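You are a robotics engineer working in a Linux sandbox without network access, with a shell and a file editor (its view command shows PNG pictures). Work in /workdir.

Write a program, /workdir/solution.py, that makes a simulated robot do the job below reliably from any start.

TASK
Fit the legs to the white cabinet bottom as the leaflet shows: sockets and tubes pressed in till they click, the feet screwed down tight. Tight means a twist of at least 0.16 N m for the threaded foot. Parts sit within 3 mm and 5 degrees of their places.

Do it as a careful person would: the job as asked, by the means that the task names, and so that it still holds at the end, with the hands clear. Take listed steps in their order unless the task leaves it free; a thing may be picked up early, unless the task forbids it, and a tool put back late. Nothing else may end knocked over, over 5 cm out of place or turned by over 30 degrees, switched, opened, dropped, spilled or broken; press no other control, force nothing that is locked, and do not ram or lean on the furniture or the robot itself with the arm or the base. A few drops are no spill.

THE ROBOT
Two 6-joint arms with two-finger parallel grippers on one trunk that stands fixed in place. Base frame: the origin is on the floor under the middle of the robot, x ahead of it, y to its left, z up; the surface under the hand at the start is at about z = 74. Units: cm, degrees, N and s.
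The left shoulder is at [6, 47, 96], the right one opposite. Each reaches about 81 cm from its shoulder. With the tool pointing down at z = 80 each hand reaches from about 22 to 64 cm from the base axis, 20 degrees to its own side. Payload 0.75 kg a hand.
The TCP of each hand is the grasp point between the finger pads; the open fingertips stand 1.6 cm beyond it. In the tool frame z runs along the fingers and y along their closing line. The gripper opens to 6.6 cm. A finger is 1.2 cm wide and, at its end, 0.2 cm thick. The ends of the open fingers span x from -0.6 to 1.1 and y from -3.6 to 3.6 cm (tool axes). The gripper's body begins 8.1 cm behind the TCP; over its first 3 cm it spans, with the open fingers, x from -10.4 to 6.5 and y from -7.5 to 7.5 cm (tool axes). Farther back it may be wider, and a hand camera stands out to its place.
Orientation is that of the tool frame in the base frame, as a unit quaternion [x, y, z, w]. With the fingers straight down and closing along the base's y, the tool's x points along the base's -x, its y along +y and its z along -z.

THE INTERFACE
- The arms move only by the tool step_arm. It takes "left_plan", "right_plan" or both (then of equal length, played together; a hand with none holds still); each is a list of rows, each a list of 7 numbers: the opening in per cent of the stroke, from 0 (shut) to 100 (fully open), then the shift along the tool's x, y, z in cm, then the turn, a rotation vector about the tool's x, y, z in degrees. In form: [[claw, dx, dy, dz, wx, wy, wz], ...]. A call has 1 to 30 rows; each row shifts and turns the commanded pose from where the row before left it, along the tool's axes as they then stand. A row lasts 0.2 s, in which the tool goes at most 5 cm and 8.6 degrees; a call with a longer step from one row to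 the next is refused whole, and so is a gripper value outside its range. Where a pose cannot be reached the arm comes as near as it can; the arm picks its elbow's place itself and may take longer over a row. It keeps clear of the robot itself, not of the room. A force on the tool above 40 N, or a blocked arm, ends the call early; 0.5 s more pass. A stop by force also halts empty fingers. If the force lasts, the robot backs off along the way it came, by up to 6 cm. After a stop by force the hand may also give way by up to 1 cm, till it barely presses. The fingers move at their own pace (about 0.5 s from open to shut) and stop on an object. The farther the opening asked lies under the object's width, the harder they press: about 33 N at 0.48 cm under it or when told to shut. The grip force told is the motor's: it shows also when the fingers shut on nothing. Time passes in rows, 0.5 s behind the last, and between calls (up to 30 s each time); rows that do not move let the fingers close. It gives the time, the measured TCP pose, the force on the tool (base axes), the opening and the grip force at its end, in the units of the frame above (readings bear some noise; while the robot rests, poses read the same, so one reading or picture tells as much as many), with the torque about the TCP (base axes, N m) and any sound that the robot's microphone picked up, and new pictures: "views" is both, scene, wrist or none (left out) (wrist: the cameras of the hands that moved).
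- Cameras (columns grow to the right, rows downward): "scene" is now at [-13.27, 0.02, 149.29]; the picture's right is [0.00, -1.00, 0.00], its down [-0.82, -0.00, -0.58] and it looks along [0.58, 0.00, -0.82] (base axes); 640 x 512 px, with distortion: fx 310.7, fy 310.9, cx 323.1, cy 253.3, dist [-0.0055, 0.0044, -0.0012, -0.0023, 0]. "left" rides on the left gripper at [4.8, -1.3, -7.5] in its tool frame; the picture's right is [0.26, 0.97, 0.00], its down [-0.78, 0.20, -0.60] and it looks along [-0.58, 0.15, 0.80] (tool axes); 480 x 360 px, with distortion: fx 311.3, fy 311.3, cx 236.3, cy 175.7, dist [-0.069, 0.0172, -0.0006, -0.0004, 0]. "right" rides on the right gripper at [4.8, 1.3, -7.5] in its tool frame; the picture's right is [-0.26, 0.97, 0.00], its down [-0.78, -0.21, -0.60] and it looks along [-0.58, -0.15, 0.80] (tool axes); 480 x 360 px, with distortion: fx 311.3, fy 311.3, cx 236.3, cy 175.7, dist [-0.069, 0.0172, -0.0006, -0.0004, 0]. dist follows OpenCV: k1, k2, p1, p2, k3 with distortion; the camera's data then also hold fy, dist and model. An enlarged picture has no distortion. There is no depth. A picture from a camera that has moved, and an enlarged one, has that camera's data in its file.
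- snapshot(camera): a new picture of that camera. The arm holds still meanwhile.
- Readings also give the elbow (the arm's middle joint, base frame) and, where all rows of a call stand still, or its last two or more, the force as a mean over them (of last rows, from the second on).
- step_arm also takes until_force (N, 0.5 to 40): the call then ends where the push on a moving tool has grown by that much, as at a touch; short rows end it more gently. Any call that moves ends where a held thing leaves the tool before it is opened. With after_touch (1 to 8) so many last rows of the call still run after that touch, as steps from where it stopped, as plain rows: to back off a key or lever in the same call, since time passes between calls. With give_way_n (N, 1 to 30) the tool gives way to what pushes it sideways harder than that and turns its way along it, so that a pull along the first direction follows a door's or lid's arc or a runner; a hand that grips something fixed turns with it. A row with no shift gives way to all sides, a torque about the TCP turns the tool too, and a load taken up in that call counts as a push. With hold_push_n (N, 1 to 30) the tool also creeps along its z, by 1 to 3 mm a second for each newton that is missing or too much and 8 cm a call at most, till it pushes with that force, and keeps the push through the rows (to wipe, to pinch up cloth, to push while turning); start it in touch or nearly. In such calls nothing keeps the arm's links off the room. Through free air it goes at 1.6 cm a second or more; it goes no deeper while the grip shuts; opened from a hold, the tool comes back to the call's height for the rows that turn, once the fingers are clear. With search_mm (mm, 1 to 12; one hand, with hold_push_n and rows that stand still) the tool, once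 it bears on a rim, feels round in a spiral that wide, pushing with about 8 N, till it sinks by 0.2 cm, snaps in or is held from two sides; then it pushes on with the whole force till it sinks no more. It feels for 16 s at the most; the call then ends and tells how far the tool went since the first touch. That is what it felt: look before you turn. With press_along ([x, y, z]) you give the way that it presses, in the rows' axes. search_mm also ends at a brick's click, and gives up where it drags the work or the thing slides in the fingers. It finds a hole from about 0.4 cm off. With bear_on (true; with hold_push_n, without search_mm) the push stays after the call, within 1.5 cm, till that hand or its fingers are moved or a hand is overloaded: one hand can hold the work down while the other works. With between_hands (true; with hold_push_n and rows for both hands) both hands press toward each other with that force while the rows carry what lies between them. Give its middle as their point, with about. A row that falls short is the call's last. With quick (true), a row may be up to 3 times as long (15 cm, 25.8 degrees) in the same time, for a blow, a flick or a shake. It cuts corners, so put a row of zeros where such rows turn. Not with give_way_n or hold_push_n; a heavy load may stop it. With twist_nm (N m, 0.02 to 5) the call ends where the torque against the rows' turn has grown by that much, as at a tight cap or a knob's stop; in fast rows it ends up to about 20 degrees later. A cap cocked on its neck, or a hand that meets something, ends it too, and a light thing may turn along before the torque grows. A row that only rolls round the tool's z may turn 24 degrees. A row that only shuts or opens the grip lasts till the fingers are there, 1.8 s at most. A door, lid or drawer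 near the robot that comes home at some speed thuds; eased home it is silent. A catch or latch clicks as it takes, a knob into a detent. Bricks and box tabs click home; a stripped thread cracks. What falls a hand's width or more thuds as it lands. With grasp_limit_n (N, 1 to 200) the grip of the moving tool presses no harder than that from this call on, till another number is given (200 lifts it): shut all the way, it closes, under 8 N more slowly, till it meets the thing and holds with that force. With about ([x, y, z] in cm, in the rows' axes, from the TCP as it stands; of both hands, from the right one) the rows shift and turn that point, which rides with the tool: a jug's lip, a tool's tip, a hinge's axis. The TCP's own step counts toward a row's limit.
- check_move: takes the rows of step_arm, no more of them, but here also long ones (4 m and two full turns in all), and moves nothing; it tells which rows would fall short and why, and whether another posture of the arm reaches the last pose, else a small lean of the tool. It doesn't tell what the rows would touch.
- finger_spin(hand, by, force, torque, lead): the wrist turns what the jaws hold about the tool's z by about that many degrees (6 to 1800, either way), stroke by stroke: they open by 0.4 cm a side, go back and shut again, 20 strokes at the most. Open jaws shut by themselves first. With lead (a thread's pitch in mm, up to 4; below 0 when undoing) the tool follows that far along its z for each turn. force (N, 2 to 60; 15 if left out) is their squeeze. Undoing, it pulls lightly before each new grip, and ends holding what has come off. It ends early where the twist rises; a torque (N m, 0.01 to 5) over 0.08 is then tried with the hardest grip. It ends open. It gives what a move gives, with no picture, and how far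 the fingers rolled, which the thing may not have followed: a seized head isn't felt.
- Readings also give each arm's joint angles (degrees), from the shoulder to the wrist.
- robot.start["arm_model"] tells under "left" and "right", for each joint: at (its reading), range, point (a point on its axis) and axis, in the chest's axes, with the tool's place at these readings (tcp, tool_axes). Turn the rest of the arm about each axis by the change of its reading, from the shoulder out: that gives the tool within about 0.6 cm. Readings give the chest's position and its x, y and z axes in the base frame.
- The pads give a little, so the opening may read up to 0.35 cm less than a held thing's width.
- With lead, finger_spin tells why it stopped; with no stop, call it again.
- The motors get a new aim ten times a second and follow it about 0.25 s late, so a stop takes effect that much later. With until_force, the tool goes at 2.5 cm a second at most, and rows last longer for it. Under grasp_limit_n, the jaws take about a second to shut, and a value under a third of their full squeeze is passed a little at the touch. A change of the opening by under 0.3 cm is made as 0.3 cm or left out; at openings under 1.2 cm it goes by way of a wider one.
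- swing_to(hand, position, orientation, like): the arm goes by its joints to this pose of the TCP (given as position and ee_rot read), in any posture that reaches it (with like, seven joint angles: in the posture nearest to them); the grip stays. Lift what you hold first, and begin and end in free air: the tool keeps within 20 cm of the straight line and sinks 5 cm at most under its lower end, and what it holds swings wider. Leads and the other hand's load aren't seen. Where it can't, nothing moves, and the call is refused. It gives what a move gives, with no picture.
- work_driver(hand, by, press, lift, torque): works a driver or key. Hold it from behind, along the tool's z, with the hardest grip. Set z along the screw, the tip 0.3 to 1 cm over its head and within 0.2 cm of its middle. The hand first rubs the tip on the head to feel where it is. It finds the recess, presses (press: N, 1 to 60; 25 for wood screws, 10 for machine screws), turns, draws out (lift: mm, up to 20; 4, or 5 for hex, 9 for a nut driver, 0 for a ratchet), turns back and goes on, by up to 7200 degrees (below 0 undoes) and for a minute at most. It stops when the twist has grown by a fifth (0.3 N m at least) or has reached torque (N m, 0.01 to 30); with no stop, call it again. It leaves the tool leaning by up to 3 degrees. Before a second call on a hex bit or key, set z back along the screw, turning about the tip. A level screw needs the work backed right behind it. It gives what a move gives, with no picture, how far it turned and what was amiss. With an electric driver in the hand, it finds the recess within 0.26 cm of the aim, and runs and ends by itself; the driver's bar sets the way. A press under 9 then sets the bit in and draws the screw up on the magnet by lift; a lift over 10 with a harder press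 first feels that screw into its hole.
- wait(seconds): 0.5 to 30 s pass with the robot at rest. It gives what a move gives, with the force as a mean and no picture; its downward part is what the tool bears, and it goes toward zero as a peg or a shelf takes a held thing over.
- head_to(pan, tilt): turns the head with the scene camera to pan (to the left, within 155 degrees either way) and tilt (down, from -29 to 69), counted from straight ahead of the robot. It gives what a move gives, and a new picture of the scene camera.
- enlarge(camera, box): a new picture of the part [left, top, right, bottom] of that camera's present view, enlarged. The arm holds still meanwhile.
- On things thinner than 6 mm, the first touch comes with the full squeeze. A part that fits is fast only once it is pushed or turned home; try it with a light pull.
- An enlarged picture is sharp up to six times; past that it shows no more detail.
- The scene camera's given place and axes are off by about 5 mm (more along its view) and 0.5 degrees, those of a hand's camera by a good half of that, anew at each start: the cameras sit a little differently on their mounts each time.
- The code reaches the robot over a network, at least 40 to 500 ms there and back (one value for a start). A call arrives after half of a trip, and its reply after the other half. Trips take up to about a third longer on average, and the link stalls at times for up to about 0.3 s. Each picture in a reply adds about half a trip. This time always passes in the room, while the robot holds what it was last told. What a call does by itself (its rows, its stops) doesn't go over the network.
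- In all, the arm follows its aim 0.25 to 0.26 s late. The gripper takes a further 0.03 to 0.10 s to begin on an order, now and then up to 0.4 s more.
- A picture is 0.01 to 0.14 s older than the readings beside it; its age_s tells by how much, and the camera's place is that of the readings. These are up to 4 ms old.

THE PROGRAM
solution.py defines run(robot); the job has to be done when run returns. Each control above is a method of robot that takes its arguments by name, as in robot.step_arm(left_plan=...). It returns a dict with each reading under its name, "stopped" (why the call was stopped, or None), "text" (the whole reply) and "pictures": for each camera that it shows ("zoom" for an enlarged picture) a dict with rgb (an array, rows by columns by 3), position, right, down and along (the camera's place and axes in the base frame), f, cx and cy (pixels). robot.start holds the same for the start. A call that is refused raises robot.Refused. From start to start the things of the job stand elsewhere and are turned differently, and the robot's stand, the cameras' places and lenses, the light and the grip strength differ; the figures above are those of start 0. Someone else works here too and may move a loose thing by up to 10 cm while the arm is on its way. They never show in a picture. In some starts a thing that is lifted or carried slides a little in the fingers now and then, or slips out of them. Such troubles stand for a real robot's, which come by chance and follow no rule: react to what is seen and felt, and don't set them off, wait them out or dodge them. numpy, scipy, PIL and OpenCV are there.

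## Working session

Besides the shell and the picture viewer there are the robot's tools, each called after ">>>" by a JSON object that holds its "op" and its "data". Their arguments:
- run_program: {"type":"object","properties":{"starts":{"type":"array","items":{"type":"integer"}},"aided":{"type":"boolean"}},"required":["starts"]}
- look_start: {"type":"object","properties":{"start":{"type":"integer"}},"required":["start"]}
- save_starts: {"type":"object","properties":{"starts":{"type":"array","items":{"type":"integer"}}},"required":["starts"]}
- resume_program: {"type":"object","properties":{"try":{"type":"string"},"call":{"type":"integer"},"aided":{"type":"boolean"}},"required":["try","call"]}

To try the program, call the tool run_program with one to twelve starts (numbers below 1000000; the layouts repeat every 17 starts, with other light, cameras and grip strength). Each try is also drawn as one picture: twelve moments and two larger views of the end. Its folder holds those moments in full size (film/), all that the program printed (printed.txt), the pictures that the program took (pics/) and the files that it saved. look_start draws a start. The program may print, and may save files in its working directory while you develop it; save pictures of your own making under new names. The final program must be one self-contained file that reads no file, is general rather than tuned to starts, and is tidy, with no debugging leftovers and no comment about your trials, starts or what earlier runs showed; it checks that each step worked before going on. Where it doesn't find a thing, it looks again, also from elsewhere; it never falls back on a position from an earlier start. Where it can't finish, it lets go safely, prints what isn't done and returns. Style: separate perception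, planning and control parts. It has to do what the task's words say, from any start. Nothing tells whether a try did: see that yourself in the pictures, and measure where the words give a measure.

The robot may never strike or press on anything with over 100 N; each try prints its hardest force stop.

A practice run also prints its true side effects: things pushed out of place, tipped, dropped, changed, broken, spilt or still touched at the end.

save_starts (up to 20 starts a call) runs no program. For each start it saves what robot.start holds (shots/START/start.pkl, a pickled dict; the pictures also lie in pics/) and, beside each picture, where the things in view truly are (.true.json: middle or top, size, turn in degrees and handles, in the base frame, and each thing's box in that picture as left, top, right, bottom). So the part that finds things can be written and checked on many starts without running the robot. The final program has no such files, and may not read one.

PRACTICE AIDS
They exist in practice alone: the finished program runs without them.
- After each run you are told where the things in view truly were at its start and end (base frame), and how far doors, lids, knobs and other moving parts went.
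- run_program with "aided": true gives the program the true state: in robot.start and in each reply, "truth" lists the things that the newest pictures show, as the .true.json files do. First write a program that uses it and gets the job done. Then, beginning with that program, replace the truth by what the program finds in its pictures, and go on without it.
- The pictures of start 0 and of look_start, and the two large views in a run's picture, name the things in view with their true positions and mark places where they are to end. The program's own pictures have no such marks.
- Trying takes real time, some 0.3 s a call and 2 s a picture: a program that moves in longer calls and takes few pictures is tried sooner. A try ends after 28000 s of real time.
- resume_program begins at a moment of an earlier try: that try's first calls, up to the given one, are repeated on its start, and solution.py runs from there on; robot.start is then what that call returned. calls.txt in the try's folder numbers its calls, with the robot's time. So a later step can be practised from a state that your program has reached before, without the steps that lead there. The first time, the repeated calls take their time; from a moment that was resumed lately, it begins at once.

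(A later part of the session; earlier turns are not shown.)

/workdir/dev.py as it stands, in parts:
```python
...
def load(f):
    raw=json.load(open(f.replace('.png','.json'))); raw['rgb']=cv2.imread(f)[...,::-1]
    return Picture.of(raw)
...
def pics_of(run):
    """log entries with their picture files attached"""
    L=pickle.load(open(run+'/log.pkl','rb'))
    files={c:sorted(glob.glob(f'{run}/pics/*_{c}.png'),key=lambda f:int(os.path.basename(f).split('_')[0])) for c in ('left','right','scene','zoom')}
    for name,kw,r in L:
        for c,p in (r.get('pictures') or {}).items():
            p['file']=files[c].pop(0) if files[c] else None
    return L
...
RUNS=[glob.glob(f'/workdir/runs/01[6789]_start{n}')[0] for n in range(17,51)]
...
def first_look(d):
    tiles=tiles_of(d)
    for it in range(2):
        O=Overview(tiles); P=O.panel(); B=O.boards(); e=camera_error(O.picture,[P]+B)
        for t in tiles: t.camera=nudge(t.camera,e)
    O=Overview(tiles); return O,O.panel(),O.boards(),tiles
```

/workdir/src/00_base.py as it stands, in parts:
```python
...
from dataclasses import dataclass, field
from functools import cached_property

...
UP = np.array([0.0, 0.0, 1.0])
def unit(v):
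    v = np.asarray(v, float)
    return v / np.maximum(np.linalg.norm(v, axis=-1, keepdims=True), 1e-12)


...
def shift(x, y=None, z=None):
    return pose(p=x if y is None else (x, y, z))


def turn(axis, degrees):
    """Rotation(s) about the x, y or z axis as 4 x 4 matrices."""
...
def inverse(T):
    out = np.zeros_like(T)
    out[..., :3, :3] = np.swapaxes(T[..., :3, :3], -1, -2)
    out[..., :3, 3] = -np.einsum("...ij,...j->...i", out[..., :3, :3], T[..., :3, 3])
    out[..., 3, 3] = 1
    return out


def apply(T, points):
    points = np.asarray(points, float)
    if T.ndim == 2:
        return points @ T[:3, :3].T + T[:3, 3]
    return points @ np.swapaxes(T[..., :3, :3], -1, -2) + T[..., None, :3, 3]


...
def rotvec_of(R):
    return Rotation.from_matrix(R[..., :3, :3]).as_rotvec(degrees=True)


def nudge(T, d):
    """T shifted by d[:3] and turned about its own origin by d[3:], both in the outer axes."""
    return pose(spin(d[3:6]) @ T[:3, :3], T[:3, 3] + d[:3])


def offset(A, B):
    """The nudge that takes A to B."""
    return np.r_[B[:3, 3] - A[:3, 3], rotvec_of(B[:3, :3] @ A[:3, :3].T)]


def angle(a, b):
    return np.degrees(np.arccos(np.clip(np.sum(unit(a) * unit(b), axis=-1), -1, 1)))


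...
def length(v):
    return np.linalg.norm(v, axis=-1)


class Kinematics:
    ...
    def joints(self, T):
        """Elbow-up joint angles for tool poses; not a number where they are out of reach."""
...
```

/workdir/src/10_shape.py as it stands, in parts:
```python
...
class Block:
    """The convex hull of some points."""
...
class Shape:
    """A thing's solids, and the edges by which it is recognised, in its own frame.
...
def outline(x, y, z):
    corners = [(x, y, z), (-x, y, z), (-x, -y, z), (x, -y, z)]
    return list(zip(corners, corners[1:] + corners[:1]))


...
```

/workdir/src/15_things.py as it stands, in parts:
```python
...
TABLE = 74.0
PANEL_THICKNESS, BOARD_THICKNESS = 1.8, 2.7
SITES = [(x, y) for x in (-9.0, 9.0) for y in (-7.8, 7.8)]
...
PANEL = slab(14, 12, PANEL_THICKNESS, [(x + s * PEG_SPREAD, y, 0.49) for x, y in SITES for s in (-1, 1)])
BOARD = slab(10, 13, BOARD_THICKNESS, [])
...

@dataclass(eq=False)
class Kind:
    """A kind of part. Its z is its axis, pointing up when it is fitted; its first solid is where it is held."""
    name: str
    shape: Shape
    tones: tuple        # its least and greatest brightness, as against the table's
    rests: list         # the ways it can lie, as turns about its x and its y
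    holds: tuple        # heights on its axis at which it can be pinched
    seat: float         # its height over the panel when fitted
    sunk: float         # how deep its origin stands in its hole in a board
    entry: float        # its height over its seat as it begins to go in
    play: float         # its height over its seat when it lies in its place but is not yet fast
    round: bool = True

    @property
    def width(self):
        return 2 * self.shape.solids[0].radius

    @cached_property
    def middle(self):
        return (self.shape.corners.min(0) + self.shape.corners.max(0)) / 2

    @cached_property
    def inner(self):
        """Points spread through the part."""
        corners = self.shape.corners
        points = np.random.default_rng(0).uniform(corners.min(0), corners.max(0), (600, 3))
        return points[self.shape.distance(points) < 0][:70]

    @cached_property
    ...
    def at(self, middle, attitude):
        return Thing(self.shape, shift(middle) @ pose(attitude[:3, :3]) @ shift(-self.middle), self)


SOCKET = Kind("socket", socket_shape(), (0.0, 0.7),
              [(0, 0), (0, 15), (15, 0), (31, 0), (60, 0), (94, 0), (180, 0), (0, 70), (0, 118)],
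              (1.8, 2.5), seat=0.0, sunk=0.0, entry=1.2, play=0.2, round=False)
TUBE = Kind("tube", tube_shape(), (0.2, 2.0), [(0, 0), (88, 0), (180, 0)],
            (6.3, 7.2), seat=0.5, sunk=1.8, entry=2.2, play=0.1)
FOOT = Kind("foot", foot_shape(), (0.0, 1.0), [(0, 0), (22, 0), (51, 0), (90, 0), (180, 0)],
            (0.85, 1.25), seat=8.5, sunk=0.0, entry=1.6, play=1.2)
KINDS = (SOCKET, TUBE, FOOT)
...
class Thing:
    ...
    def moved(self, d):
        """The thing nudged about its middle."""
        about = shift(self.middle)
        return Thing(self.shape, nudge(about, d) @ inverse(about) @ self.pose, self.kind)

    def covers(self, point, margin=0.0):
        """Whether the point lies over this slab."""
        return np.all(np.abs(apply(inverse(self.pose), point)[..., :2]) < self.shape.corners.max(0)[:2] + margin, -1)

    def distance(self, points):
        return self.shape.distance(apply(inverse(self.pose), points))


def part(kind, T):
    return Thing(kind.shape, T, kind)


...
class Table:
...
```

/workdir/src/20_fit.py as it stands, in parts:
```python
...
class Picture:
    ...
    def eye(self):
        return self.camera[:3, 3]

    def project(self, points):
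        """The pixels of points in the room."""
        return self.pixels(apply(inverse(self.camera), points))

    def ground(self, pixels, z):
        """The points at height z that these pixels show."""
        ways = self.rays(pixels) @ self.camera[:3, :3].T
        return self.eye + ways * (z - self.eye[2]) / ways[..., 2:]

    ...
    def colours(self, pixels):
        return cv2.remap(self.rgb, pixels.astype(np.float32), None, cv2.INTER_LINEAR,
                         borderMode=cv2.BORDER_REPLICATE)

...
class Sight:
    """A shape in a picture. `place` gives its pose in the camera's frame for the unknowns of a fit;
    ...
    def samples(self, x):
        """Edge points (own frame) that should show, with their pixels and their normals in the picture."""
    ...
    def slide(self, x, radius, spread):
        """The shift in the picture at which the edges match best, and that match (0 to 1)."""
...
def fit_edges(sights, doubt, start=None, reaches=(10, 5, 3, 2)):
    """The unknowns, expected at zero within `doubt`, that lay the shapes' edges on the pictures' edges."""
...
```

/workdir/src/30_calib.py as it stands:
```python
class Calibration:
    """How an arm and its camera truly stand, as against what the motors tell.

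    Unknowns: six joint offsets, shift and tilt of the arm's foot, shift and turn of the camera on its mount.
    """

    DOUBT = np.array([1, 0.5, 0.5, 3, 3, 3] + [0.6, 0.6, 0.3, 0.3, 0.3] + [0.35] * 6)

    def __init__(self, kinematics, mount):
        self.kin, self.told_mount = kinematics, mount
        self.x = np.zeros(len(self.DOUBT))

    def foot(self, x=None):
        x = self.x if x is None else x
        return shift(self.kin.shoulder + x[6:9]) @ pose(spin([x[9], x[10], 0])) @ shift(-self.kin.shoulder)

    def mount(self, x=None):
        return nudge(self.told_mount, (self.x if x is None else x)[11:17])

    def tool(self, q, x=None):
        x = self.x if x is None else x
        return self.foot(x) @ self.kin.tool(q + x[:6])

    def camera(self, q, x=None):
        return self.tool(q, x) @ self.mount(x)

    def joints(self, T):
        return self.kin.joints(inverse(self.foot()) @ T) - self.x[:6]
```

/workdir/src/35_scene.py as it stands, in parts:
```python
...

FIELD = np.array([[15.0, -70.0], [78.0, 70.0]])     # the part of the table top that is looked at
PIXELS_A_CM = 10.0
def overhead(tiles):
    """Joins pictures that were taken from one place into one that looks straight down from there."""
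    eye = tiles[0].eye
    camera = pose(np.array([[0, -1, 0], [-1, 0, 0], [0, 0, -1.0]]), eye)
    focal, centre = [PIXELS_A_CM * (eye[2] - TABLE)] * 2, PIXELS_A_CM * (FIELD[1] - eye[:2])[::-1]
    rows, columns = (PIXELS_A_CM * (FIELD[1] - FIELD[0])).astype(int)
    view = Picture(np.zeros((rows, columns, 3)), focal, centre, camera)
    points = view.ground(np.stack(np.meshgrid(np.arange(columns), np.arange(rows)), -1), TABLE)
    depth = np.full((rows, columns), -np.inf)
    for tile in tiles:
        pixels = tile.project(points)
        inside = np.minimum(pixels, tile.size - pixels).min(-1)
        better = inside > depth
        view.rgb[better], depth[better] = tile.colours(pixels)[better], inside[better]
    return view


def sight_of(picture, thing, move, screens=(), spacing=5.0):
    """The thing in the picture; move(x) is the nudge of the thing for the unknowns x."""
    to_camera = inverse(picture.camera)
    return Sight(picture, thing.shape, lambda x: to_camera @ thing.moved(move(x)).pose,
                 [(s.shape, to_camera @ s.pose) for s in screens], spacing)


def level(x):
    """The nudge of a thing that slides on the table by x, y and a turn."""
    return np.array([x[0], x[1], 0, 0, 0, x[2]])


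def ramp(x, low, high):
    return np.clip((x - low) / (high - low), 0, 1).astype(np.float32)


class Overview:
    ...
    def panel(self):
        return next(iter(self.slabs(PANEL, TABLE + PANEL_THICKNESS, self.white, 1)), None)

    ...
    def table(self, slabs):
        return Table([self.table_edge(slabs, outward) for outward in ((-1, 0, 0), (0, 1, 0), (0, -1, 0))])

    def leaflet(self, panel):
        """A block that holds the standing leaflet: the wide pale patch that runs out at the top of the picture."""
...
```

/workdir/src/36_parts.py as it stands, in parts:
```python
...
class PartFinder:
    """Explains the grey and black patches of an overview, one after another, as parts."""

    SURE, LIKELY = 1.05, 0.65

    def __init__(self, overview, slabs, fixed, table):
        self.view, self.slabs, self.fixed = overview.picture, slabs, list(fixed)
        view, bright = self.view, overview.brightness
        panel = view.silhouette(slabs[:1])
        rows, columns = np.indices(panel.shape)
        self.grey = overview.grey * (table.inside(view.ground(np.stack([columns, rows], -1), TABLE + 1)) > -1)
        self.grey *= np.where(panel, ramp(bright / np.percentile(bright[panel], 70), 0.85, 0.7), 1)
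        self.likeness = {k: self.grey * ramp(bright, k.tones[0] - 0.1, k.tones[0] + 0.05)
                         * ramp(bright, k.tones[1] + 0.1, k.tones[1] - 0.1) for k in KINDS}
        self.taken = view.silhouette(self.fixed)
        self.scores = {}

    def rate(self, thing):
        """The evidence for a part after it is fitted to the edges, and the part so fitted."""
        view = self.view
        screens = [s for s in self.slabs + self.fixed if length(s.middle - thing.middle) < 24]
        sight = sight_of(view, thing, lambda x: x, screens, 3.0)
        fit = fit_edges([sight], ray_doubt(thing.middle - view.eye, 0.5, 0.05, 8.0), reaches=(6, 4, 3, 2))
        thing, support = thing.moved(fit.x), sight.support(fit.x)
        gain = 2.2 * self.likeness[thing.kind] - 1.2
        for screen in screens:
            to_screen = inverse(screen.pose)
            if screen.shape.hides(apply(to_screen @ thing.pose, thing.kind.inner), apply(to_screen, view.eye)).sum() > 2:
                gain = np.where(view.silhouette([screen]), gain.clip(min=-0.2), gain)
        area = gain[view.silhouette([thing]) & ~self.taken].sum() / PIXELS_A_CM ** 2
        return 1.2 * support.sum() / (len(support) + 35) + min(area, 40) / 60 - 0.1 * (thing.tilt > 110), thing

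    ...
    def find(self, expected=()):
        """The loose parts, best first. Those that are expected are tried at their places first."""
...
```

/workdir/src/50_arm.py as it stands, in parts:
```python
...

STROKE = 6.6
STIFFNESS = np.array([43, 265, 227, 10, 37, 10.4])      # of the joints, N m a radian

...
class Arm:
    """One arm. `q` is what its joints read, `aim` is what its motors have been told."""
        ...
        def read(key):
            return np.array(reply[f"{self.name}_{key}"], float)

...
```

View /workdir/v/a.png

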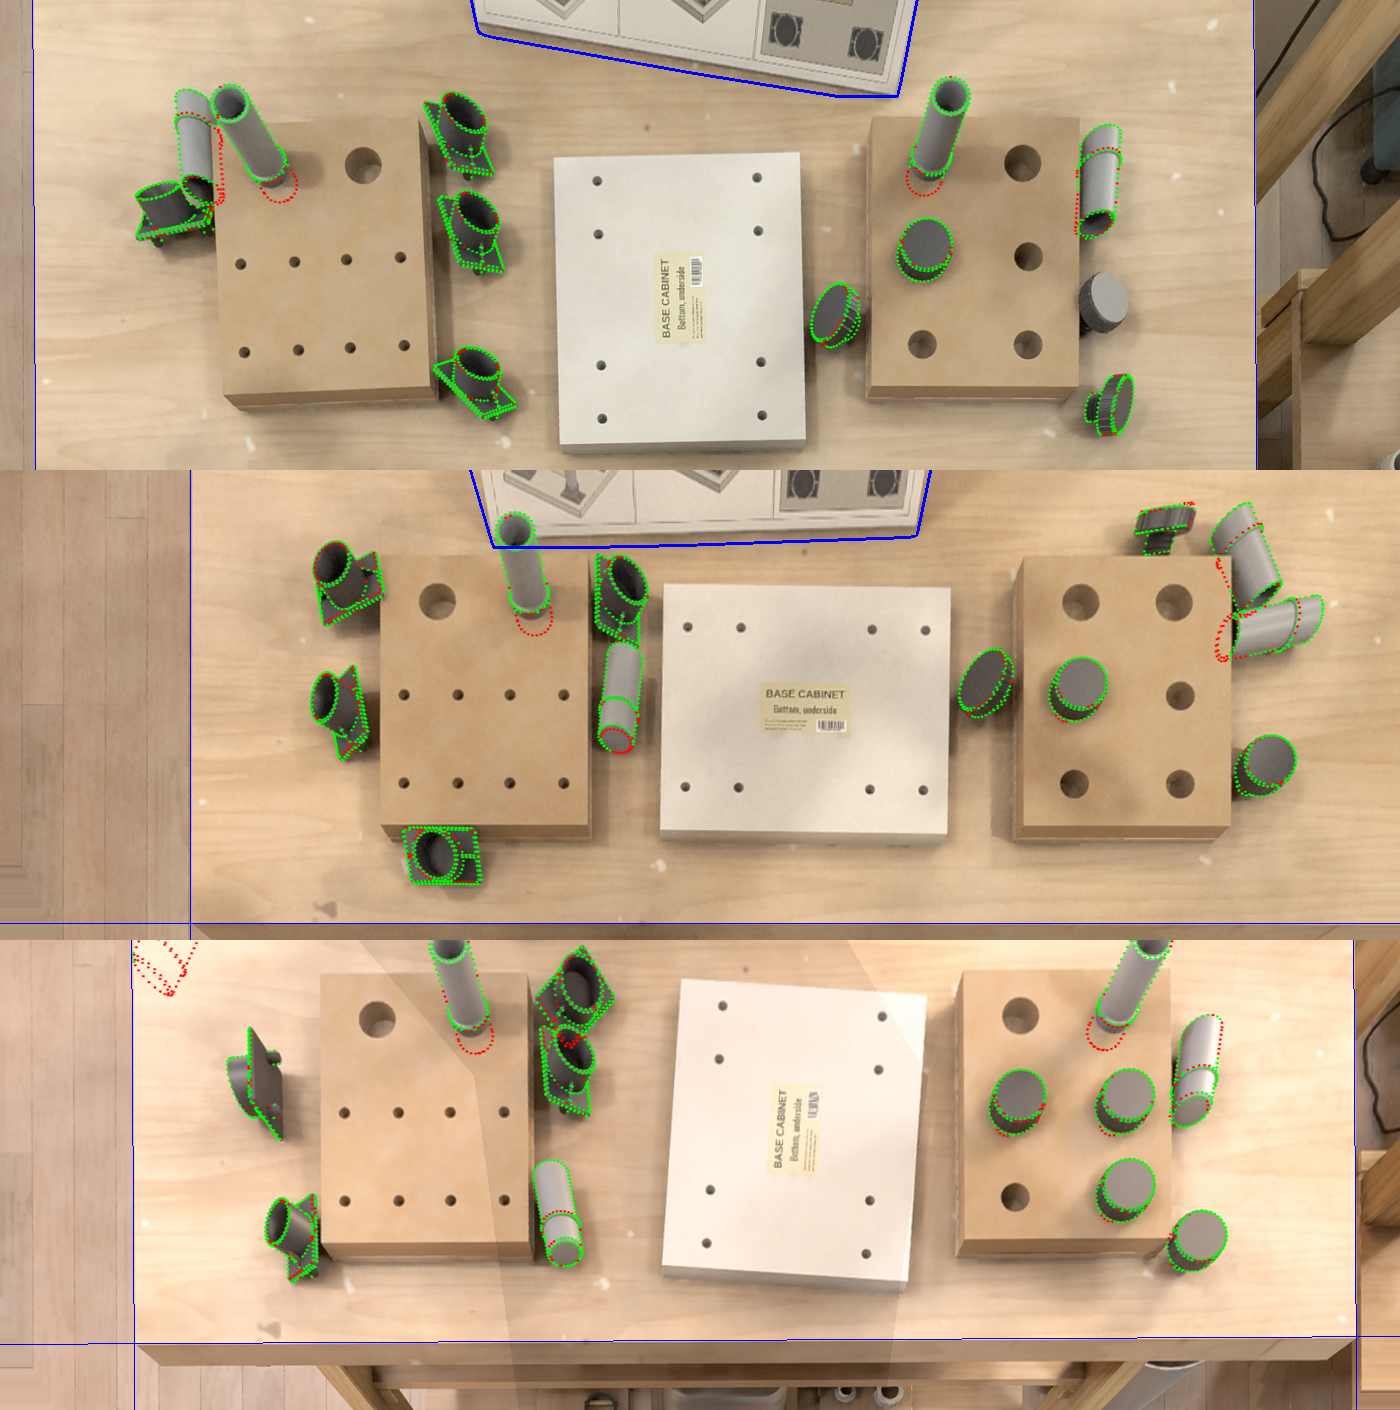

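```bash
cd /workdir && python3 - <<'EOF'
s=open('src/35_scene.py').read()
s=s.replace("[78.0, 70.0]","[80.0, 70.0]")
s=s.replace('''        better = inside > depth
        view.rgb[better], depth[better] = tile.colours(pixels)[better], inside[better]
''','''        colours, better, both = tile.colours(pixels), inside > depth, (inside > 0) & (depth > 0)
        if both.sum() > 500:
            colours *= np.median((view.rgb[both] + 1) / (colours[both] + 1), axis=0)
        view.rgb[better], depth[better] = colours[better], inside[better]
''')
open('src/35_scene.py','w').write(s)
s=open('src/15_things.py').read()
s=s.replace("(0.0, 1.0)","(0.0, 1.3)")
s+='''

@dataclass
class World:
    """What is known of the table. `legs` holds, for each site on the panel, the parts that are fast there."""
    table: Table
    leaflet: list
    panel: Thing
    boards: list
    home: np.ndarray
    parts: list = field(default_factory=list)
    legs: dict = field(default_factory=lambda: {site: [] for site in SITES})

    @property
    def slabs(self):
        return [self.panel] + self.boards

    def seat(self, site, kind, panel=None):
        return (self.panel.pose if panel is None else panel) @ shift(*site, kind.seat)

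    def fitted(self):
        return [part(kind, self.seat(site, kind)) for site, kinds in self.legs.items() for kind in kinds]

    def things(self, but=None):
        return self.slabs + self.leaflet + self.fitted() + [p for p in self.parts if p is not but]

    def open_sites(self, kind):
        return [site for site, kinds in self.legs.items() if len(kinds) == KINDS.index(kind)]
'''
open('src/15_things.py','w').write(s)
s=open('src/36_parts.py').read()
s=s.replace("        self.grey *= np.where(panel,","        self.grey *= ramp(bright, 1.45, 1.25)\n        self.grey *= np.where(panel,")
s=s.replace("        return 1.2 * support.sum() / (len(support) + 35) + min(area, 40) / 60 - 0.1 * (thing.tilt > 110), thing",
"        edges = support.sum() / (len(support) + 35)\n        return 1.2 * edges + min(area / 60, 0.65, 1.5 * edges) - 0.1 * (thing.tilt > 110), thing")
s=s.replace("SURE, LIKELY = 1.05, 0.65","SURE, LIKELY = 1.05, 0.58")
open('src/36_parts.py','w').write(s)
EOF
cat > src/17_hand.py <<'EOF'
# ======================================================================================
# The hand (tool frame, cm)
# ======================================================================================

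STROKE = 6.6
PINCH = np.array([0.2, 0.0, 0.7])       # where a part's axis is held between the pads

# A finger's sections: z, least and greatest x, and how far its two faces lie outside the gap.
FINGER = np.array([(1.55, -0.35, 0.85, 0.0, 0.18), (-1.0, -1.25, 1.35, 0.05, 1.33), (-3.5, -2.15, 1.9, 0.45, 2.45),
                   (-4.8, -2.7, 2.8, 0.6, 2.8), (-7.0, -2.7, 2.8, 0.6, 2.8)])

# Balls that hold the rail, the camera, the motor's housing and the wrist, with room to spare: x, y, z, radius.
BODY = np.array([(x, y, -8.7, 2.3) for x in (-2.0, 1.4) for y in (-6.2, -3, 0, 3, 6.2)]
                + [(4.9, y, -8.1, 2.1) for y in (-1.3, 1.3)] + [(3.5, 0, -11, 3.2)]
                + [(x, 0, z, 3.2) for x in (-5.5, -9.0) for z in (-11.2, -13)]
                + [(0, 0, z, 4.8) for z in (-13, -16.5, -20)])


def finger_points(gap, side, heights):
    sections = np.array([np.interp(heights, FINGER[::-1, 0], column[::-1]) for column in FINGER.T]).T
    return np.array([(x, side * (gap / 2 + y), z) for z, low, high, inner, outer in sections
                     for x in (low, (low + high) / 2, high) for y in (inner, outer)])


def fingers(gap, tool):
    return [Thing(Shape([Block(finger_points(gap, side, FINGER[:, 0]))]), tool) for side in (-1, 1)]


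def hand_balls(gap):
    points = np.vstack([finger_points(gap, side, (1.55, 0.9, 0.2, -0.7, -1.9, -3.3, -4.8, -6.5)) for side in (-1, 1)])
    return np.vstack([np.c_[points, np.zeros(len(points))], BODY])


def room(poses, balls, things, floor=TABLE):
    """For each pose, the least distance (up to 3 cm) of the balls that ride on it from the table and the things."""
    points = apply(poses, balls[:, :3])
    radii = np.broadcast_to(balls[:, 3], points.shape[:-1])
    gaps = points[..., 2] - floor - radii
    for thing in things:
        corners = thing.corners
        near = points[..., 2] - radii < corners[:, 2].max() + 3
        middle, half = (corners.max(0) + corners.min(0)) / 2, np.ptp(corners, axis=0) / 2
        near[near] = np.all(np.abs(points[near] - middle) < half + radii[near][:, None] + 3, -1)
        if near.any():
            gaps[near] = np.minimum(gaps[near], thing.distance(points[near]) - radii[near])
    return gaps.min(-1).clip(max=3)
EOF
cat > src/38_wrist.py <<'EOF'
# ======================================================================================
# Perception: the hand's camera
# ======================================================================================


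def slid(picture, thing, screens, radius):
    """The thing shifted level to where its edges match best, and that match."""
    d, match = sight_of(picture, thing, lambda x: x, screens, 9.0).slide(np.zeros(6), radius, 10)
    return thing.moved(np.r_[picture.ground(picture.project(thing.middle) + d, thing.middle[2]) - thing.middle,
                             0, 0, 0]), match


def fit_thing(picture, thing, doubt, screens, reaches=(14, 8, 5, 3, 2)):
    sight = sight_of(picture, thing, lambda x: x, screens)
    fit = fit_edges([sight], doubt, reaches=reaches)
    support = sight.support(fit.x, 1.6)
    return thing.moved(fit.x), support.sum() / (len(support) + 25)


def find_part(picture, expected, screens):
    """The part that lies about where one is expected, in whatever attitude, and how well it matches."""
    kind = expected.kind
    guesses = sorted((slid(picture, kind.at(expected.middle, attitude), [], 30) for attitude in kind.attitudes),
                     key=lambda pair: -pair[1])
    guesses = [(expected, 0.05), (slid(picture, expected, screens, 40)[0], 0.04)] + [(t, 0) for t, _ in guesses[:6]]
    fits = [(*fit_thing(picture, guess, [0.5] * 3 + [9] * 3, screens), favour) for guess, favour in guesses]
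    return max(fits, key=lambda entry: entry[1] + entry[2])[:2]


def find_held(picture, expected, tool, screens):
    """The part between the fingers, which may have slid or swung there, and how well it matches."""
    axes = np.kron(np.eye(2), tool[:3, :3])
    doubt = axes @ np.diag(np.array([0.3, 0.12, 0.3, 2.5, 6, 4]) ** 2) @ axes.T
    best = fit_thing(picture, expected, doubt, screens, (20, 12, 7, 4, 2.5))
    if best[1] < 0.6:
        pivot = tool @ shift(PINCH)
        guesses = [part(expected.kind, pivot @ shift(x, 0, z) @ turn("y", swing) @ inverse(pivot) @ expected.pose)
                   for x, z in ((0, 0), (0, 0.6), (0.4, 0), (-0.4, 0), (0, -0.5)) for swing in (0, -12, 12, -26, 26)]
        fits = [fit_thing(picture, guess, doubt, screens, (16, 9, 5, 2.5)) for guess in guesses]
        best = max([(best[0], best[1] + 0.03)] + fits, key=lambda pair: pair[1])
    return best


def find_panel(picture, things, centre, doubt, screens, search=True):
    """The shift (4 x 4) that lays the panel and the parts on it on the picture, and how well they match."""
    about, to_camera = shift(centre), inverse(picture.camera)

    def motion(x):
        return nudge(about, x) @ inverse(about)

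    def sight(thing):
        others = [(s.shape, to_camera @ s.pose) for s in screens + things[1:] if s is not thing]
        return Sight(picture, thing.shape, lambda x: to_camera @ motion(x) @ thing.pose, others)

    sights = [sight(thing) for thing in things]
    sights = [s for s in sights if len(s.samples(np.zeros(6))[0]) > 10]
    if not sights:
        return np.eye(4), 0.0
    best = fit_edges(sights, doubt, reaches=(20, 12, 7, 4, 2.5) if search else (8, 4, 2.5))
    if search and best.score < 0.6:
        starts = [(x, y, 0, 0, 0, a) for x in (-0.9, 0, 0.9) for y in (-0.9, 0, 0.9) for a in (-4, 0, 4)]
        starts.sort(key=lambda x: -np.concatenate([s.support(np.array(x), 7.0) for s in sights]).mean())
        best = max([best] + [fit_edges(sights, doubt, x, (20, 12, 7, 4, 2.5)) for x in starts[:5]],
                   key=lambda fit: fit.score)
    return motion(best.x), best.score


def camera_pose(picture, slabs, screens, doubt):
    """Where the camera truly stands, as told by the slabs in its picture: the pose and its fit."""
    to_camera = inverse(picture.camera)
    screens = [(s.shape, to_camera @ s.pose) for s in screens]
    sights = [Sight(picture, s.shape, lambda x, s=s: inverse(nudge(picture.camera, x)) @ s.pose, screens, 4.0)
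              for s in slabs]
    chief = max(sights, key=lambda s: len(s.samples(np.zeros(6))[0]) * (2 if s.shape is PANEL else 1))
    fits = []
    for roll in (0, -doubt, doubt) if doubt > 1 else (0,):
        x = np.r_[0, 0, 0, picture.camera[:3, 2] * roll]
        d = chief.slide(x, int(12 * doubt), 6)[0]
        x[3:] += 0.9 * picture.camera[:3, :3] @ np.degrees([d[1], -d[0], 0]) / picture.focal[0]
        fits.append(fit_edges(sights, [1, 1, 1, 4, 4, 4], x, reaches=(16, 10, 5, 3, 2)))
    fit = max(fits, key=lambda f: f.score)
    return nudge(picture.camera, fit.x), fit
EOF
python3 - <<'EOF'
s=open('/workdir/src/30_calib.py').read()
s=s.replace("[0.6, 0.6, 0.3, 0.3, 0.3]","[0.9, 0.9, 0.4, 0.3, 0.3]").replace("        self.x = np.zeros(len(self.DOUBT))\n","        self.x, self.views = np.zeros(len(self.DOUBT)), []\n")
s+='''
    def learn(self, q, camera, information):
        """Takes in one more true pose of the camera."""
        spread = np.linalg.inv(information + 1e-3 * np.eye(6)) + np.diag([0.03] * 3 + [0.06] * 3) ** 2
        self.views.append((q, camera, np.linalg.cholesky(np.linalg.inv(spread)).T))

        def misses(x):
            return np.concatenate([w @ offset(self.camera(q, x), T) for q, T, w in self.views] + [x / self.DOUBT])

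        self.x = least_squares(misses, self.x, loss="soft_l1", x_scale=self.DOUBT, max_nfev=25).x
'''
open('/workdir/src/30_calib.py','w').write(s)
EOF
cat > src/40_plan.py <<'EOF'
# ======================================================================================
# Planning
# ======================================================================================

AZIMUTHS = np.arange(0, 360, 15)
PITCHES = np.array([0, -10, 10, -20, 20, -30, 30, -45, 45, -60, 60, -75, 75, -90, 90])
BACK_OFF = 5.5          # from a grasp, along the fingers
LIFT = 3.5
STAGE_COST = 7.0


def pinch(height, azimuth, pitch):
    """The tool's pose, in a part's frame, when it holds the part at this height on its axis."""
    return shift(0, 0, height) @ turn("z", azimuth) @ turn("y", 180 - np.asarray(pitch)) @ shift(-PINCH)


def openings(kind):
    return min(kind.width + 1.8, STROKE), kind.width + 0.8


def excess(x, limit, scale):
    return (np.maximum(x - limit, 0) / scale) ** 2


def crowding(gap):
    return np.where(gap > -0.35, excess(-gap, -0.55, 0.24), np.inf)


def strain(arm, tools):
    """How ill each of these tool poses suits the arm; infinite where it is out of reach."""
    q = arm.cal.joints(tools)
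    bend = q[..., 2] - arm.kin.crook
    inside = np.all((q > arm.kin.low + 5) & (q < arm.kin.high - (5, 1.5, 5, 8, 4, 5)), -1)
    cost = excess(-bend, -38, 15) + excess(-q[..., 4], -38, 13) + excess(np.abs(q[..., 3]), 20, 55)
    return np.where(inside & (bend > 14) & (q[..., 4] > 14), cost + excess(np.abs(q[..., 5]), 150, 20), np.inf)


@cache
def grasps(kind):
    """The ways to pinch a kind of part, by height, pitch and azimuth, and how poor each is."""
    tools = np.array([pinch(height, AZIMUTHS, PITCHES[:, None]) for height in kind.holds])
    others = [Thing(Shape(kind.shape.solids[1:]), np.eye(4))]
    gap = np.minimum(room(tools, hand_balls(kind.width), others, -np.inf) + 0.3,
                     room(tools, BODY, [part(kind, np.eye(4))], -np.inf))
    shallow = 1.2 * np.arange(len(kind.holds))[:, None, None]
    return tools, np.where(gap > 0.3, crowding(gap), np.inf) + shallow + (PITCHES[:, None] / 55) ** 2


@dataclass(eq=False)
class Target:
    """A pose in which to leave a part, the turns about its axis that do as well, and the cost of what remains."""
    pose: np.ndarray
    turns: np.ndarray
    remainder: float = 0.0
    site: tuple = None


@dataclass
class Pick:
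    cost: float
    arm: object
    thing: Thing
    grasp: np.ndarray
    opening: float

    @property
    def tool(self):
        return self.thing.pose @ self.grasp


class Planner:
    """Chooses hands, grasps, places and ways."""

    def __init__(self, world, arms):
        self.world, self.arms = world, arms

    # ---- grasping and placing

    def handling(self, tools, kind, things, lift=LIFT):
        """For each arm, the cost of having the hand at each of these poses round a part; and the best opening."""
        backed, lifted = tools @ shift(0, 0, -BACK_OFF), shift(0, 0, lift) @ tools
        costs = {arm: strain(arm, tools) + 0.2 * (strain(arm, backed) + strain(arm, lifted)) for arm in self.arms}
        tilt = angle(tools[..., :3, 2], -UP)
        some = np.isfinite(np.min(list(costs.values()), axis=0)) & (tilt < 95)
        crowd, opening = np.full((2,) + some.shape, np.inf), np.array(openings(kind))
        if some.any():
            way = tools[some] @ np.array([shift(0, 0, -d) for d in (0, 2, BACK_OFF)])[:, None]
            for k in (0, 1):
                crowd[k][some] = crowding(room(way, hand_balls(opening[k]), things).min(0)) + 1.5 * k
        grazing = angle(tools[..., :3, :3] @ (-0.55, 0, 0.83), -UP)
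        common = crowd.min(0) + (tilt / 45) ** 2 + excess(grazing, 45, 22)
        return {arm: cost + common for arm, cost in costs.items()}, opening[crowd.argmin(0)]

    def leaving(self, tools, kind, target, things):
        costs, opening = self.handling(tools, kind, things, LIFT + (kind.entry if target.site else 0))
        if target.site:
            tilt = angle(tools[..., :3, 2], -UP)
            slant = np.where(tilt < kind.slant, 8 * (tilt / kind.slant) ** 2, np.inf)
            costs = {arm: cost + slant for arm, cost in costs.items()}
        return {arm: cost + target.remainder for arm, cost in costs.items()}, opening

    def onward(self, kind, targets, things):
        """For each arm and grasp, the least cost of going on from it by way of one of these targets."""
        tools = grasps(kind)[0]
        least = {arm: np.full(tools.shape[:3], np.inf) for arm in self.arms}
        for target in targets:
            for arm, cost in self.leaving(target.pose @ tools, kind, target, things)[0].items():
                turned = [np.roll(cost, -int(a) // 15, -1) for a in target.turns]
                least[arm] = np.min([least[arm]] + turned, axis=0)
        return least

    def best_pick(self, thing, onward, things, near=None):
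        tools, own = grasps(thing.kind)
        costs, opening = self.handling(thing.pose @ tools, thing.kind, things)
        picks = []
        for arm in onward:
            cost = costs[arm] + own + onward[arm]
            if near is not None:
                cost = cost + length(rotvec_of((inverse(near) @ thing.pose @ tools).reshape(-1, 4, 4))).reshape(cost.shape) / 25
            k = np.unravel_index(np.argmin(cost), cost.shape)
            picks.append(Pick(cost[k], arm, thing, tools[k], opening[k]))
        return min(picks, key=lambda pick: pick.cost)

    def spots(self, thing, count):
        """Free level places, on the table or the panel, on which to set this part down."""
        world = self.world
        grid = np.array([(x, y, TABLE) for x in np.arange(24, 62, 2.0) for y in np.arange(-44, 45, 2.0)])
        grid[world.panel.covers(grid, -4), 2] += PANEL_THICKNESS
        others = [t for t in world.things(thing) if t is not world.panel]
        gap = np.min([t.distance(grid + UP) for t in others] + [world.table.inside(grid) - 2]
                     + [length(grid - apply(world.panel.pose, (*site, 0))) - 2.5 for site in SITES]
                     + [np.where(grid[:, 2] > TABLE, 9, world.panel.distance(grid + UP))], axis=0)
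        reach = np.array([length((grid - arm.kin.shoulder)[:, :2]) for arm in self.arms])
        cost = np.where(gap > 4.5, excess(reach.max(0), 50, 8) + excess(-gap, -8, 2.5), np.inf)
        found = []
        while len(found) < count and np.isfinite(cost.min()):
            found.append(grid[np.argmin(cost)])
            cost = cost + 30 * np.exp(-(length(grid - found[-1]) / 8) ** 2)
        return found

    def stages(self, thing, lying):
        """Poses in which to set a part down for a new grasp."""
        kind = thing.kind
        attitudes = [turn("z", yaw) @ turn("x", kind.lying) for yaw in range(0, 360, 30)] if lying else [np.eye(4)]
        turns = AZIMUTHS if kind.round or not lying else np.array([0, 180])
        found = []
        for spot in self.spots(thing, 4 if lying else 8):
            for attitude in attitudes:
                T = kind.at(spot, attitude).pose
                found.append(Target(shift(0, 0, spot[2] - part(kind, T).corners[:, 2].min()) @ T, turns))
        return found

    def site_target(self, kind, site):
        return Target(self.world.seat(site, kind), AZIMUTHS if kind.round else np.array([0, 180]), site=site)

    def route(self, thing, site, bound=np.inf, depth=2):
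        """How to begin to bring this part to this site: the pick, the targets, and the costs of going on."""
        kind, things = thing.kind, self.world.things(thing)
        targets = [self.site_target(kind, site)]
        onward = self.onward(kind, targets, things)
        pick = self.best_pick(thing, onward, things)
        for stops, lying in enumerate((False, True)[:depth], 1):
            if min(pick.cost, bound) < stops * (STAGE_COST + 3):
                break
            stages = self.stages(thing, lying)
            for stage in stages:
                stage.remainder = STAGE_COST + self.best_pick(part(kind, stage.pose), onward, things).cost
            stages = sorted((s for s in stages if np.isfinite(s.remainder)), key=lambda s: s.remainder)
            further = self.onward(kind, stages, things)
            onward = {arm: np.minimum(onward[arm], further[arm]) for arm in self.arms}
            targets += stages
            pick = self.best_pick(thing, onward, things)
        return pick, targets, onward

    def best_place(self, arm, kind, held, targets):
        """Where the arm is to leave the part that lies so in its hand: cost, target, part's pose and opening."""
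        options = []
        for target in targets:
            poses = target.pose @ turn("z", target.turns)
            costs, opening = self.leaving(poses @ inverse(held), kind, target, self.world.things())
            cost = costs[arm] + np.nan_to_num(np.abs(arm.cal.joints(poses @ inverse(held)) - arm.q)[:, 5]) / 400
            k = np.argmin(cost)
            options.append((cost[k], target, poses[k], opening[k]))
        return min(options, key=lambda option: option[0])

    # ---- ways through the air

    @staticmethod
    def raised(arm, q, height):
        """Postures that take the tool up to this height, drawing it in where the arm is too short."""
        T = arm.cal.tool(q)
        path = []
        for rise in np.arange(1.5, height - T[2, 3] + 1.5, 1.5):
            wrist = T[:3, 3] - arm.kin.hand * T[:3, 2] + rise * UP - arm.kin.shoulder
            span = max(length(wrist - rise * UP), 57.0)
            inward = max(length(wrist[:2]) - np.sqrt(span ** 2 - wrist[2] ** 2), 0)
            step = arm.cal.joints(shift(*(-inward * unit(wrist[:2])), rise) @ T)
            if not (np.abs(step - (path[-1] if path else q)).max() < 25 and 10 < step[4] < arm.kin.high[4] - 2):
                step = (path[-1] if path else q) - (0, 1.8, 0, 0, 0, 0)
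            path.append(step)
        return [q] + path

    def way(self, arm, goal, balls, but=None):
        """The lowest path from the arm's posture to this one on which the hand and its load keep clear."""
        things, best = self.world.things(but), (-np.inf, None)
        for height in (0, 84, 87, 90, 93, 96, 100, 105, 110):
            up, down = self.raised(arm, arm.q, height), self.raised(arm, goal, height)
            across = np.linspace(up[-1], down[-1], int(np.abs(up[-1] - down[-1]).max() / 2) + 2)
            path = np.vstack([up, across[1:-1], down[::-1]])
            tools = arm.cal.tool(path)
            gaps = room(tools, balls, things)
            travel = np.r_[0, np.cumsum(length(np.diff(apply(tools, balls[::9, :3]), axis=0)).max(1))]
            wanted = np.min([gaps[0] + 0.2 * travel, gaps[-1] + 0.2 * (travel[-1] - travel), 0 * gaps + 2.6], axis=0)
            margin = (gaps - wanted).min()
            if margin > -0.3:
                return path[1:]
            best = max(best, (margin, path[1:]), key=lambda pair: pair[0])
        return best[1]

    # ---- the panel's place

    def reach(self, panel, site):
        point = apply(panel, (*site, 0))
        return np.array([length((point - arm.kin.shoulder)[..., :2]) for arm in self.arms])

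    def working_place(self, arm, tool):
        """Where to draw the panel, which this tool pose holds, so that all its sites are in easy reach."""
        world, start = self.world, self.world.panel
        rim = np.array([a + t * np.subtract(b, a) for a, b in outline(14, 12, 0) for t in np.arange(0, 1, 0.04)])
        rim = np.c_[rim, np.zeros(len(rim))]
        options = []
        for d in itertools.product(np.arange(0, -17, -1.0), np.arange(-9, 10, 1.5), (0, -8, 8)):
            end = start.moved(level(d)).pose
            reaches = np.array([self.reach(end, site) for site in SITES])
            sites = apply(end, [(*site, 0) for site in SITES])
            if world.table.inside(sites).min() > 3 and sites[:, 0].min() > 25:
                options.append((excess(reaches.min(1), 51, 3).sum() + 0.3 * excess(reaches.max(1), 55, 6).sum()
                                + 0.04 * length(np.array(d[:2])) + 0.06 * abs(d[2]), d))
        for _, d in sorted(options):
            way = np.array([start.moved(t * level(d)).pose for t in np.linspace(0, 1, 12)])
            tools = way @ inverse(start.pose) @ tool
            lowered_rim = rim - (0, 0, 0.6, 0)
            others = world.boards + world.leaflet + world.parts
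            gaps = room(way, lowered_rim, others, -np.inf)
            if (gaps.min() > min(gaps[0], 1.0) - 0.25 and np.isfinite(strain(arm, tools)).all()
                    and room(tools[1:], hand_balls(STROKE), others).min() > 0.5):
                return way[-1]
        return start.pose

    def strokes(self, foot):
        """The arm and the longest clockwise sweep of tool poses, in the foot's frame, for screwing it down."""
        azimuths, best = np.arange(720, 0, -5), (-np.inf, None, None)
        things = self.world.things()
        for arm, pitch in itertools.product(self.arms, (0, -8, 8, -16, 16, -25, 25, -35, 35)):
            tools = pinch(FOOT.holds[0], azimuths, pitch)
            poses = foot @ tools
            cost = strain(arm, poses) + 0 * strain(arm, shift(0, 0, 2) @ poses)
            cost += crowding(room(poses, hand_balls(STROKE), things))
            good = np.isfinite(cost) & (np.abs(np.diff(arm.cal.joints(poses), axis=0, prepend=np.nan)).max(1) < 25)
            ends = np.flatnonzero(np.diff(np.r_[0, good, 0])).reshape(-1, 2)
            for first, last in ends:
                merit = min(5 * (last - first), 300) / 25 - abs(pitch) / 4 - np.median(cost[first:last])
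                if last - first > 8 and merit > best[0]:
                    spare = max(last - first - 61, 0) // 2
                    best = (merit, arm, tools[first + spare:last - spare])
        return best[1:]
EOF
python3 - <<'EOF'
s=open('/workdir/src/15_things.py').read()
s=s.replace("    round: bool = True","    lying: float        # its tilt when it lies on its side\n    slant: float        # the most that the hand may lean while putting it in\n    round: bool = True")
s=s.replace("play=0.2, round","play=0.2, lying=94, slant=36, round").replace("play=0.1)","play=0.1, lying=88, slant=52)").replace("play=1.2)","play=1.2, lying=51, slant=48)")
open('/workdir/src/15_things.py','w').write(s)
s=open('/workdir/src/00_base.py').read()
s=s.replace("import cached_property","import cache, cached_property")
open('/workdir/src/00_base.py','w').write(s)
s=open('/workdir/src/50_arm.py').read()
s=s.replace("STROKE = 6.6\n","")
open('/workdir/src/50_arm.py','w').write(s)
EOF
cat >> dev.py <<'EOF'
class FakeRobot:
    def __init__(s,d):
        s.start=pickle.load(open(d+'/log.pkl','rb'))[0][2]
        for c,p in s.start['pictures'].items(): p['rgb']=np.zeros((8,8,3),np.uint8)
def offline(d):
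    f=d+'/world.pkl'
    if not os.path.exists(f):
        O,P,B,tiles=first_look(d); tab=O.table([P]+B); lf=O.leaflet(P); parts=PartFinder(O,[P]+B,lf,tab).find()
        pickle.dump((tab.edges,[l.shape.corners for l in lf],P.pose,[b.pose for b in B],[(KINDS.index(p.kind),p.pose) for p in parts]),open(f,'wb'))
    e,lf,P,B,parts=pickle.load(open(f,'rb'))
    W=World(Table(e),[Thing(Shape([Block(l)]),np.eye(4)) for l in lf],Thing(PANEL,P),[Thing(BOARD,b) for b in B],P,[part(KINDS[k],T) for k,T in parts])
    r=FakeRobot(d); return W,[Arm(r,h) for h in ('left','right')]
EOF
cat > t2.py <<'EOF'
from dev import *
for d in [RUNS[int(a)] for a in sys.argv[1:]]:
    W,arms=offline(d); PL=Planner(W,arms); t0=time.time(); out=[]
    for kind in KINDS:
        for n in range(4):
            sites=sorted(W.open_sites(kind),key=lambda s:-PL.reach(W.panel.pose,s).min())
            cands=[p for p in W.parts if p.kind is kind]
            if kind is SOCKET and n==0: sites=sorted(sites,key=lambda s:PL.reach(W.panel.pose,s)[0])
            site=sites[0]; s=''
            for hop in range(4):
                best=None
                for depth in (0,1,2):
                    if best and best[0].cost<depth*10: break
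                    for c in cands:
                        r=PL.route(c,site,best[0].cost if best else np.inf,depth)
                        if best is None or r[0].cost<best[0].cost: best=r
                pk,targets,_=best
                if not np.isfinite(pk.cost): s+='FAIL'; break
                W.parts.remove(pk.thing); pk.arm.q=pk.arm.cal.joints(pk.tool)
                c,tg,T,op=PL.best_place(pk.arm,kind,inverse(pk.grasp),targets)
                s+=f"{pk.arm.name[0]}{pk.cost:.0f}({angle(pk.tool[:3,2],-UP):.0f}>{angle((T@pk.grasp)[:3,2],-UP):.0f}{'n' if pk.opening<openings(kind)[0] else ''})"
                if tg.site:
                    W.legs[site].append(kind)
                    if kind is SOCKET and n==0:
                        P0=W.panel.pose; W.panel=Thing(PANEL,PL.working_place(pk.arm,T@pk.grasp)); s+=f" drag{offset(P0,W.panel.pose)[[0,1,5]].round()} {[int(PL.reach(W.panel.pose,s).min()) for s in SITES]}"
                    if kind is FOOT:
                        a,sw=PL.strokes(W.seat(site,FOOT)); s+=f"[{5*len(sw)},{angle(sw[0][:3,2],-UP):.0f}]"
                    break
                W.parts.append(part(kind,T)); cands=W.parts[-1:]; s+='L' if cands[0].tilt>5 else 'U'
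            out.append(s)
    print(d[-2:],round(time.time()-t0),' '.join(out),flush=True)
EOF
python3 t2.py $(seq 17 25) > o1.txt 2>&1 & python3 t2.py $(seq 26 33) >o2.txt 2>&1; wait; cat o1.txt o2.txt
```

```text
/workdir/src/40_plan.py:257: RuntimeWarning: invalid value encountered in multiply
  cost = strain(arm, poses) + 0 * strain(arm, shift(0, 0, 2) @ poses)
34 36 l0(1>0) drag[-10.   2.   0.] [57, 47, 56, 46] l8(16>20)Ur0(0>0) l0(0>0) l1(6>10) r0(10>10) l0(1>0) l1(10>10) r23(3>15)Lr12(43>45) r1(8>10)[310,0] r8(9>10)Ul1(0>0)[310,0] r2(2>0)[310,0] r5(17>20)[310,0]
Traceback (most recent call last):
  File "/workdir/t2.py", line 9, in <module>
    site=sites[0]; s=''
         ~~~~~^^^
IndexError: list index out of range
/workdir/src/40_plan.py:257: RuntimeWarning: invalid value encountered in multiply
  cost = strain(arm, poses) + 0 * strain(arm, shift(0, 0, 2) @ poses)
Traceback (most recent call last):
  File "/workdir/t2.py", line 9, in <module>
    site=sites[0]; s=''
         ~~~~~^^^
IndexError: list index out of range
```

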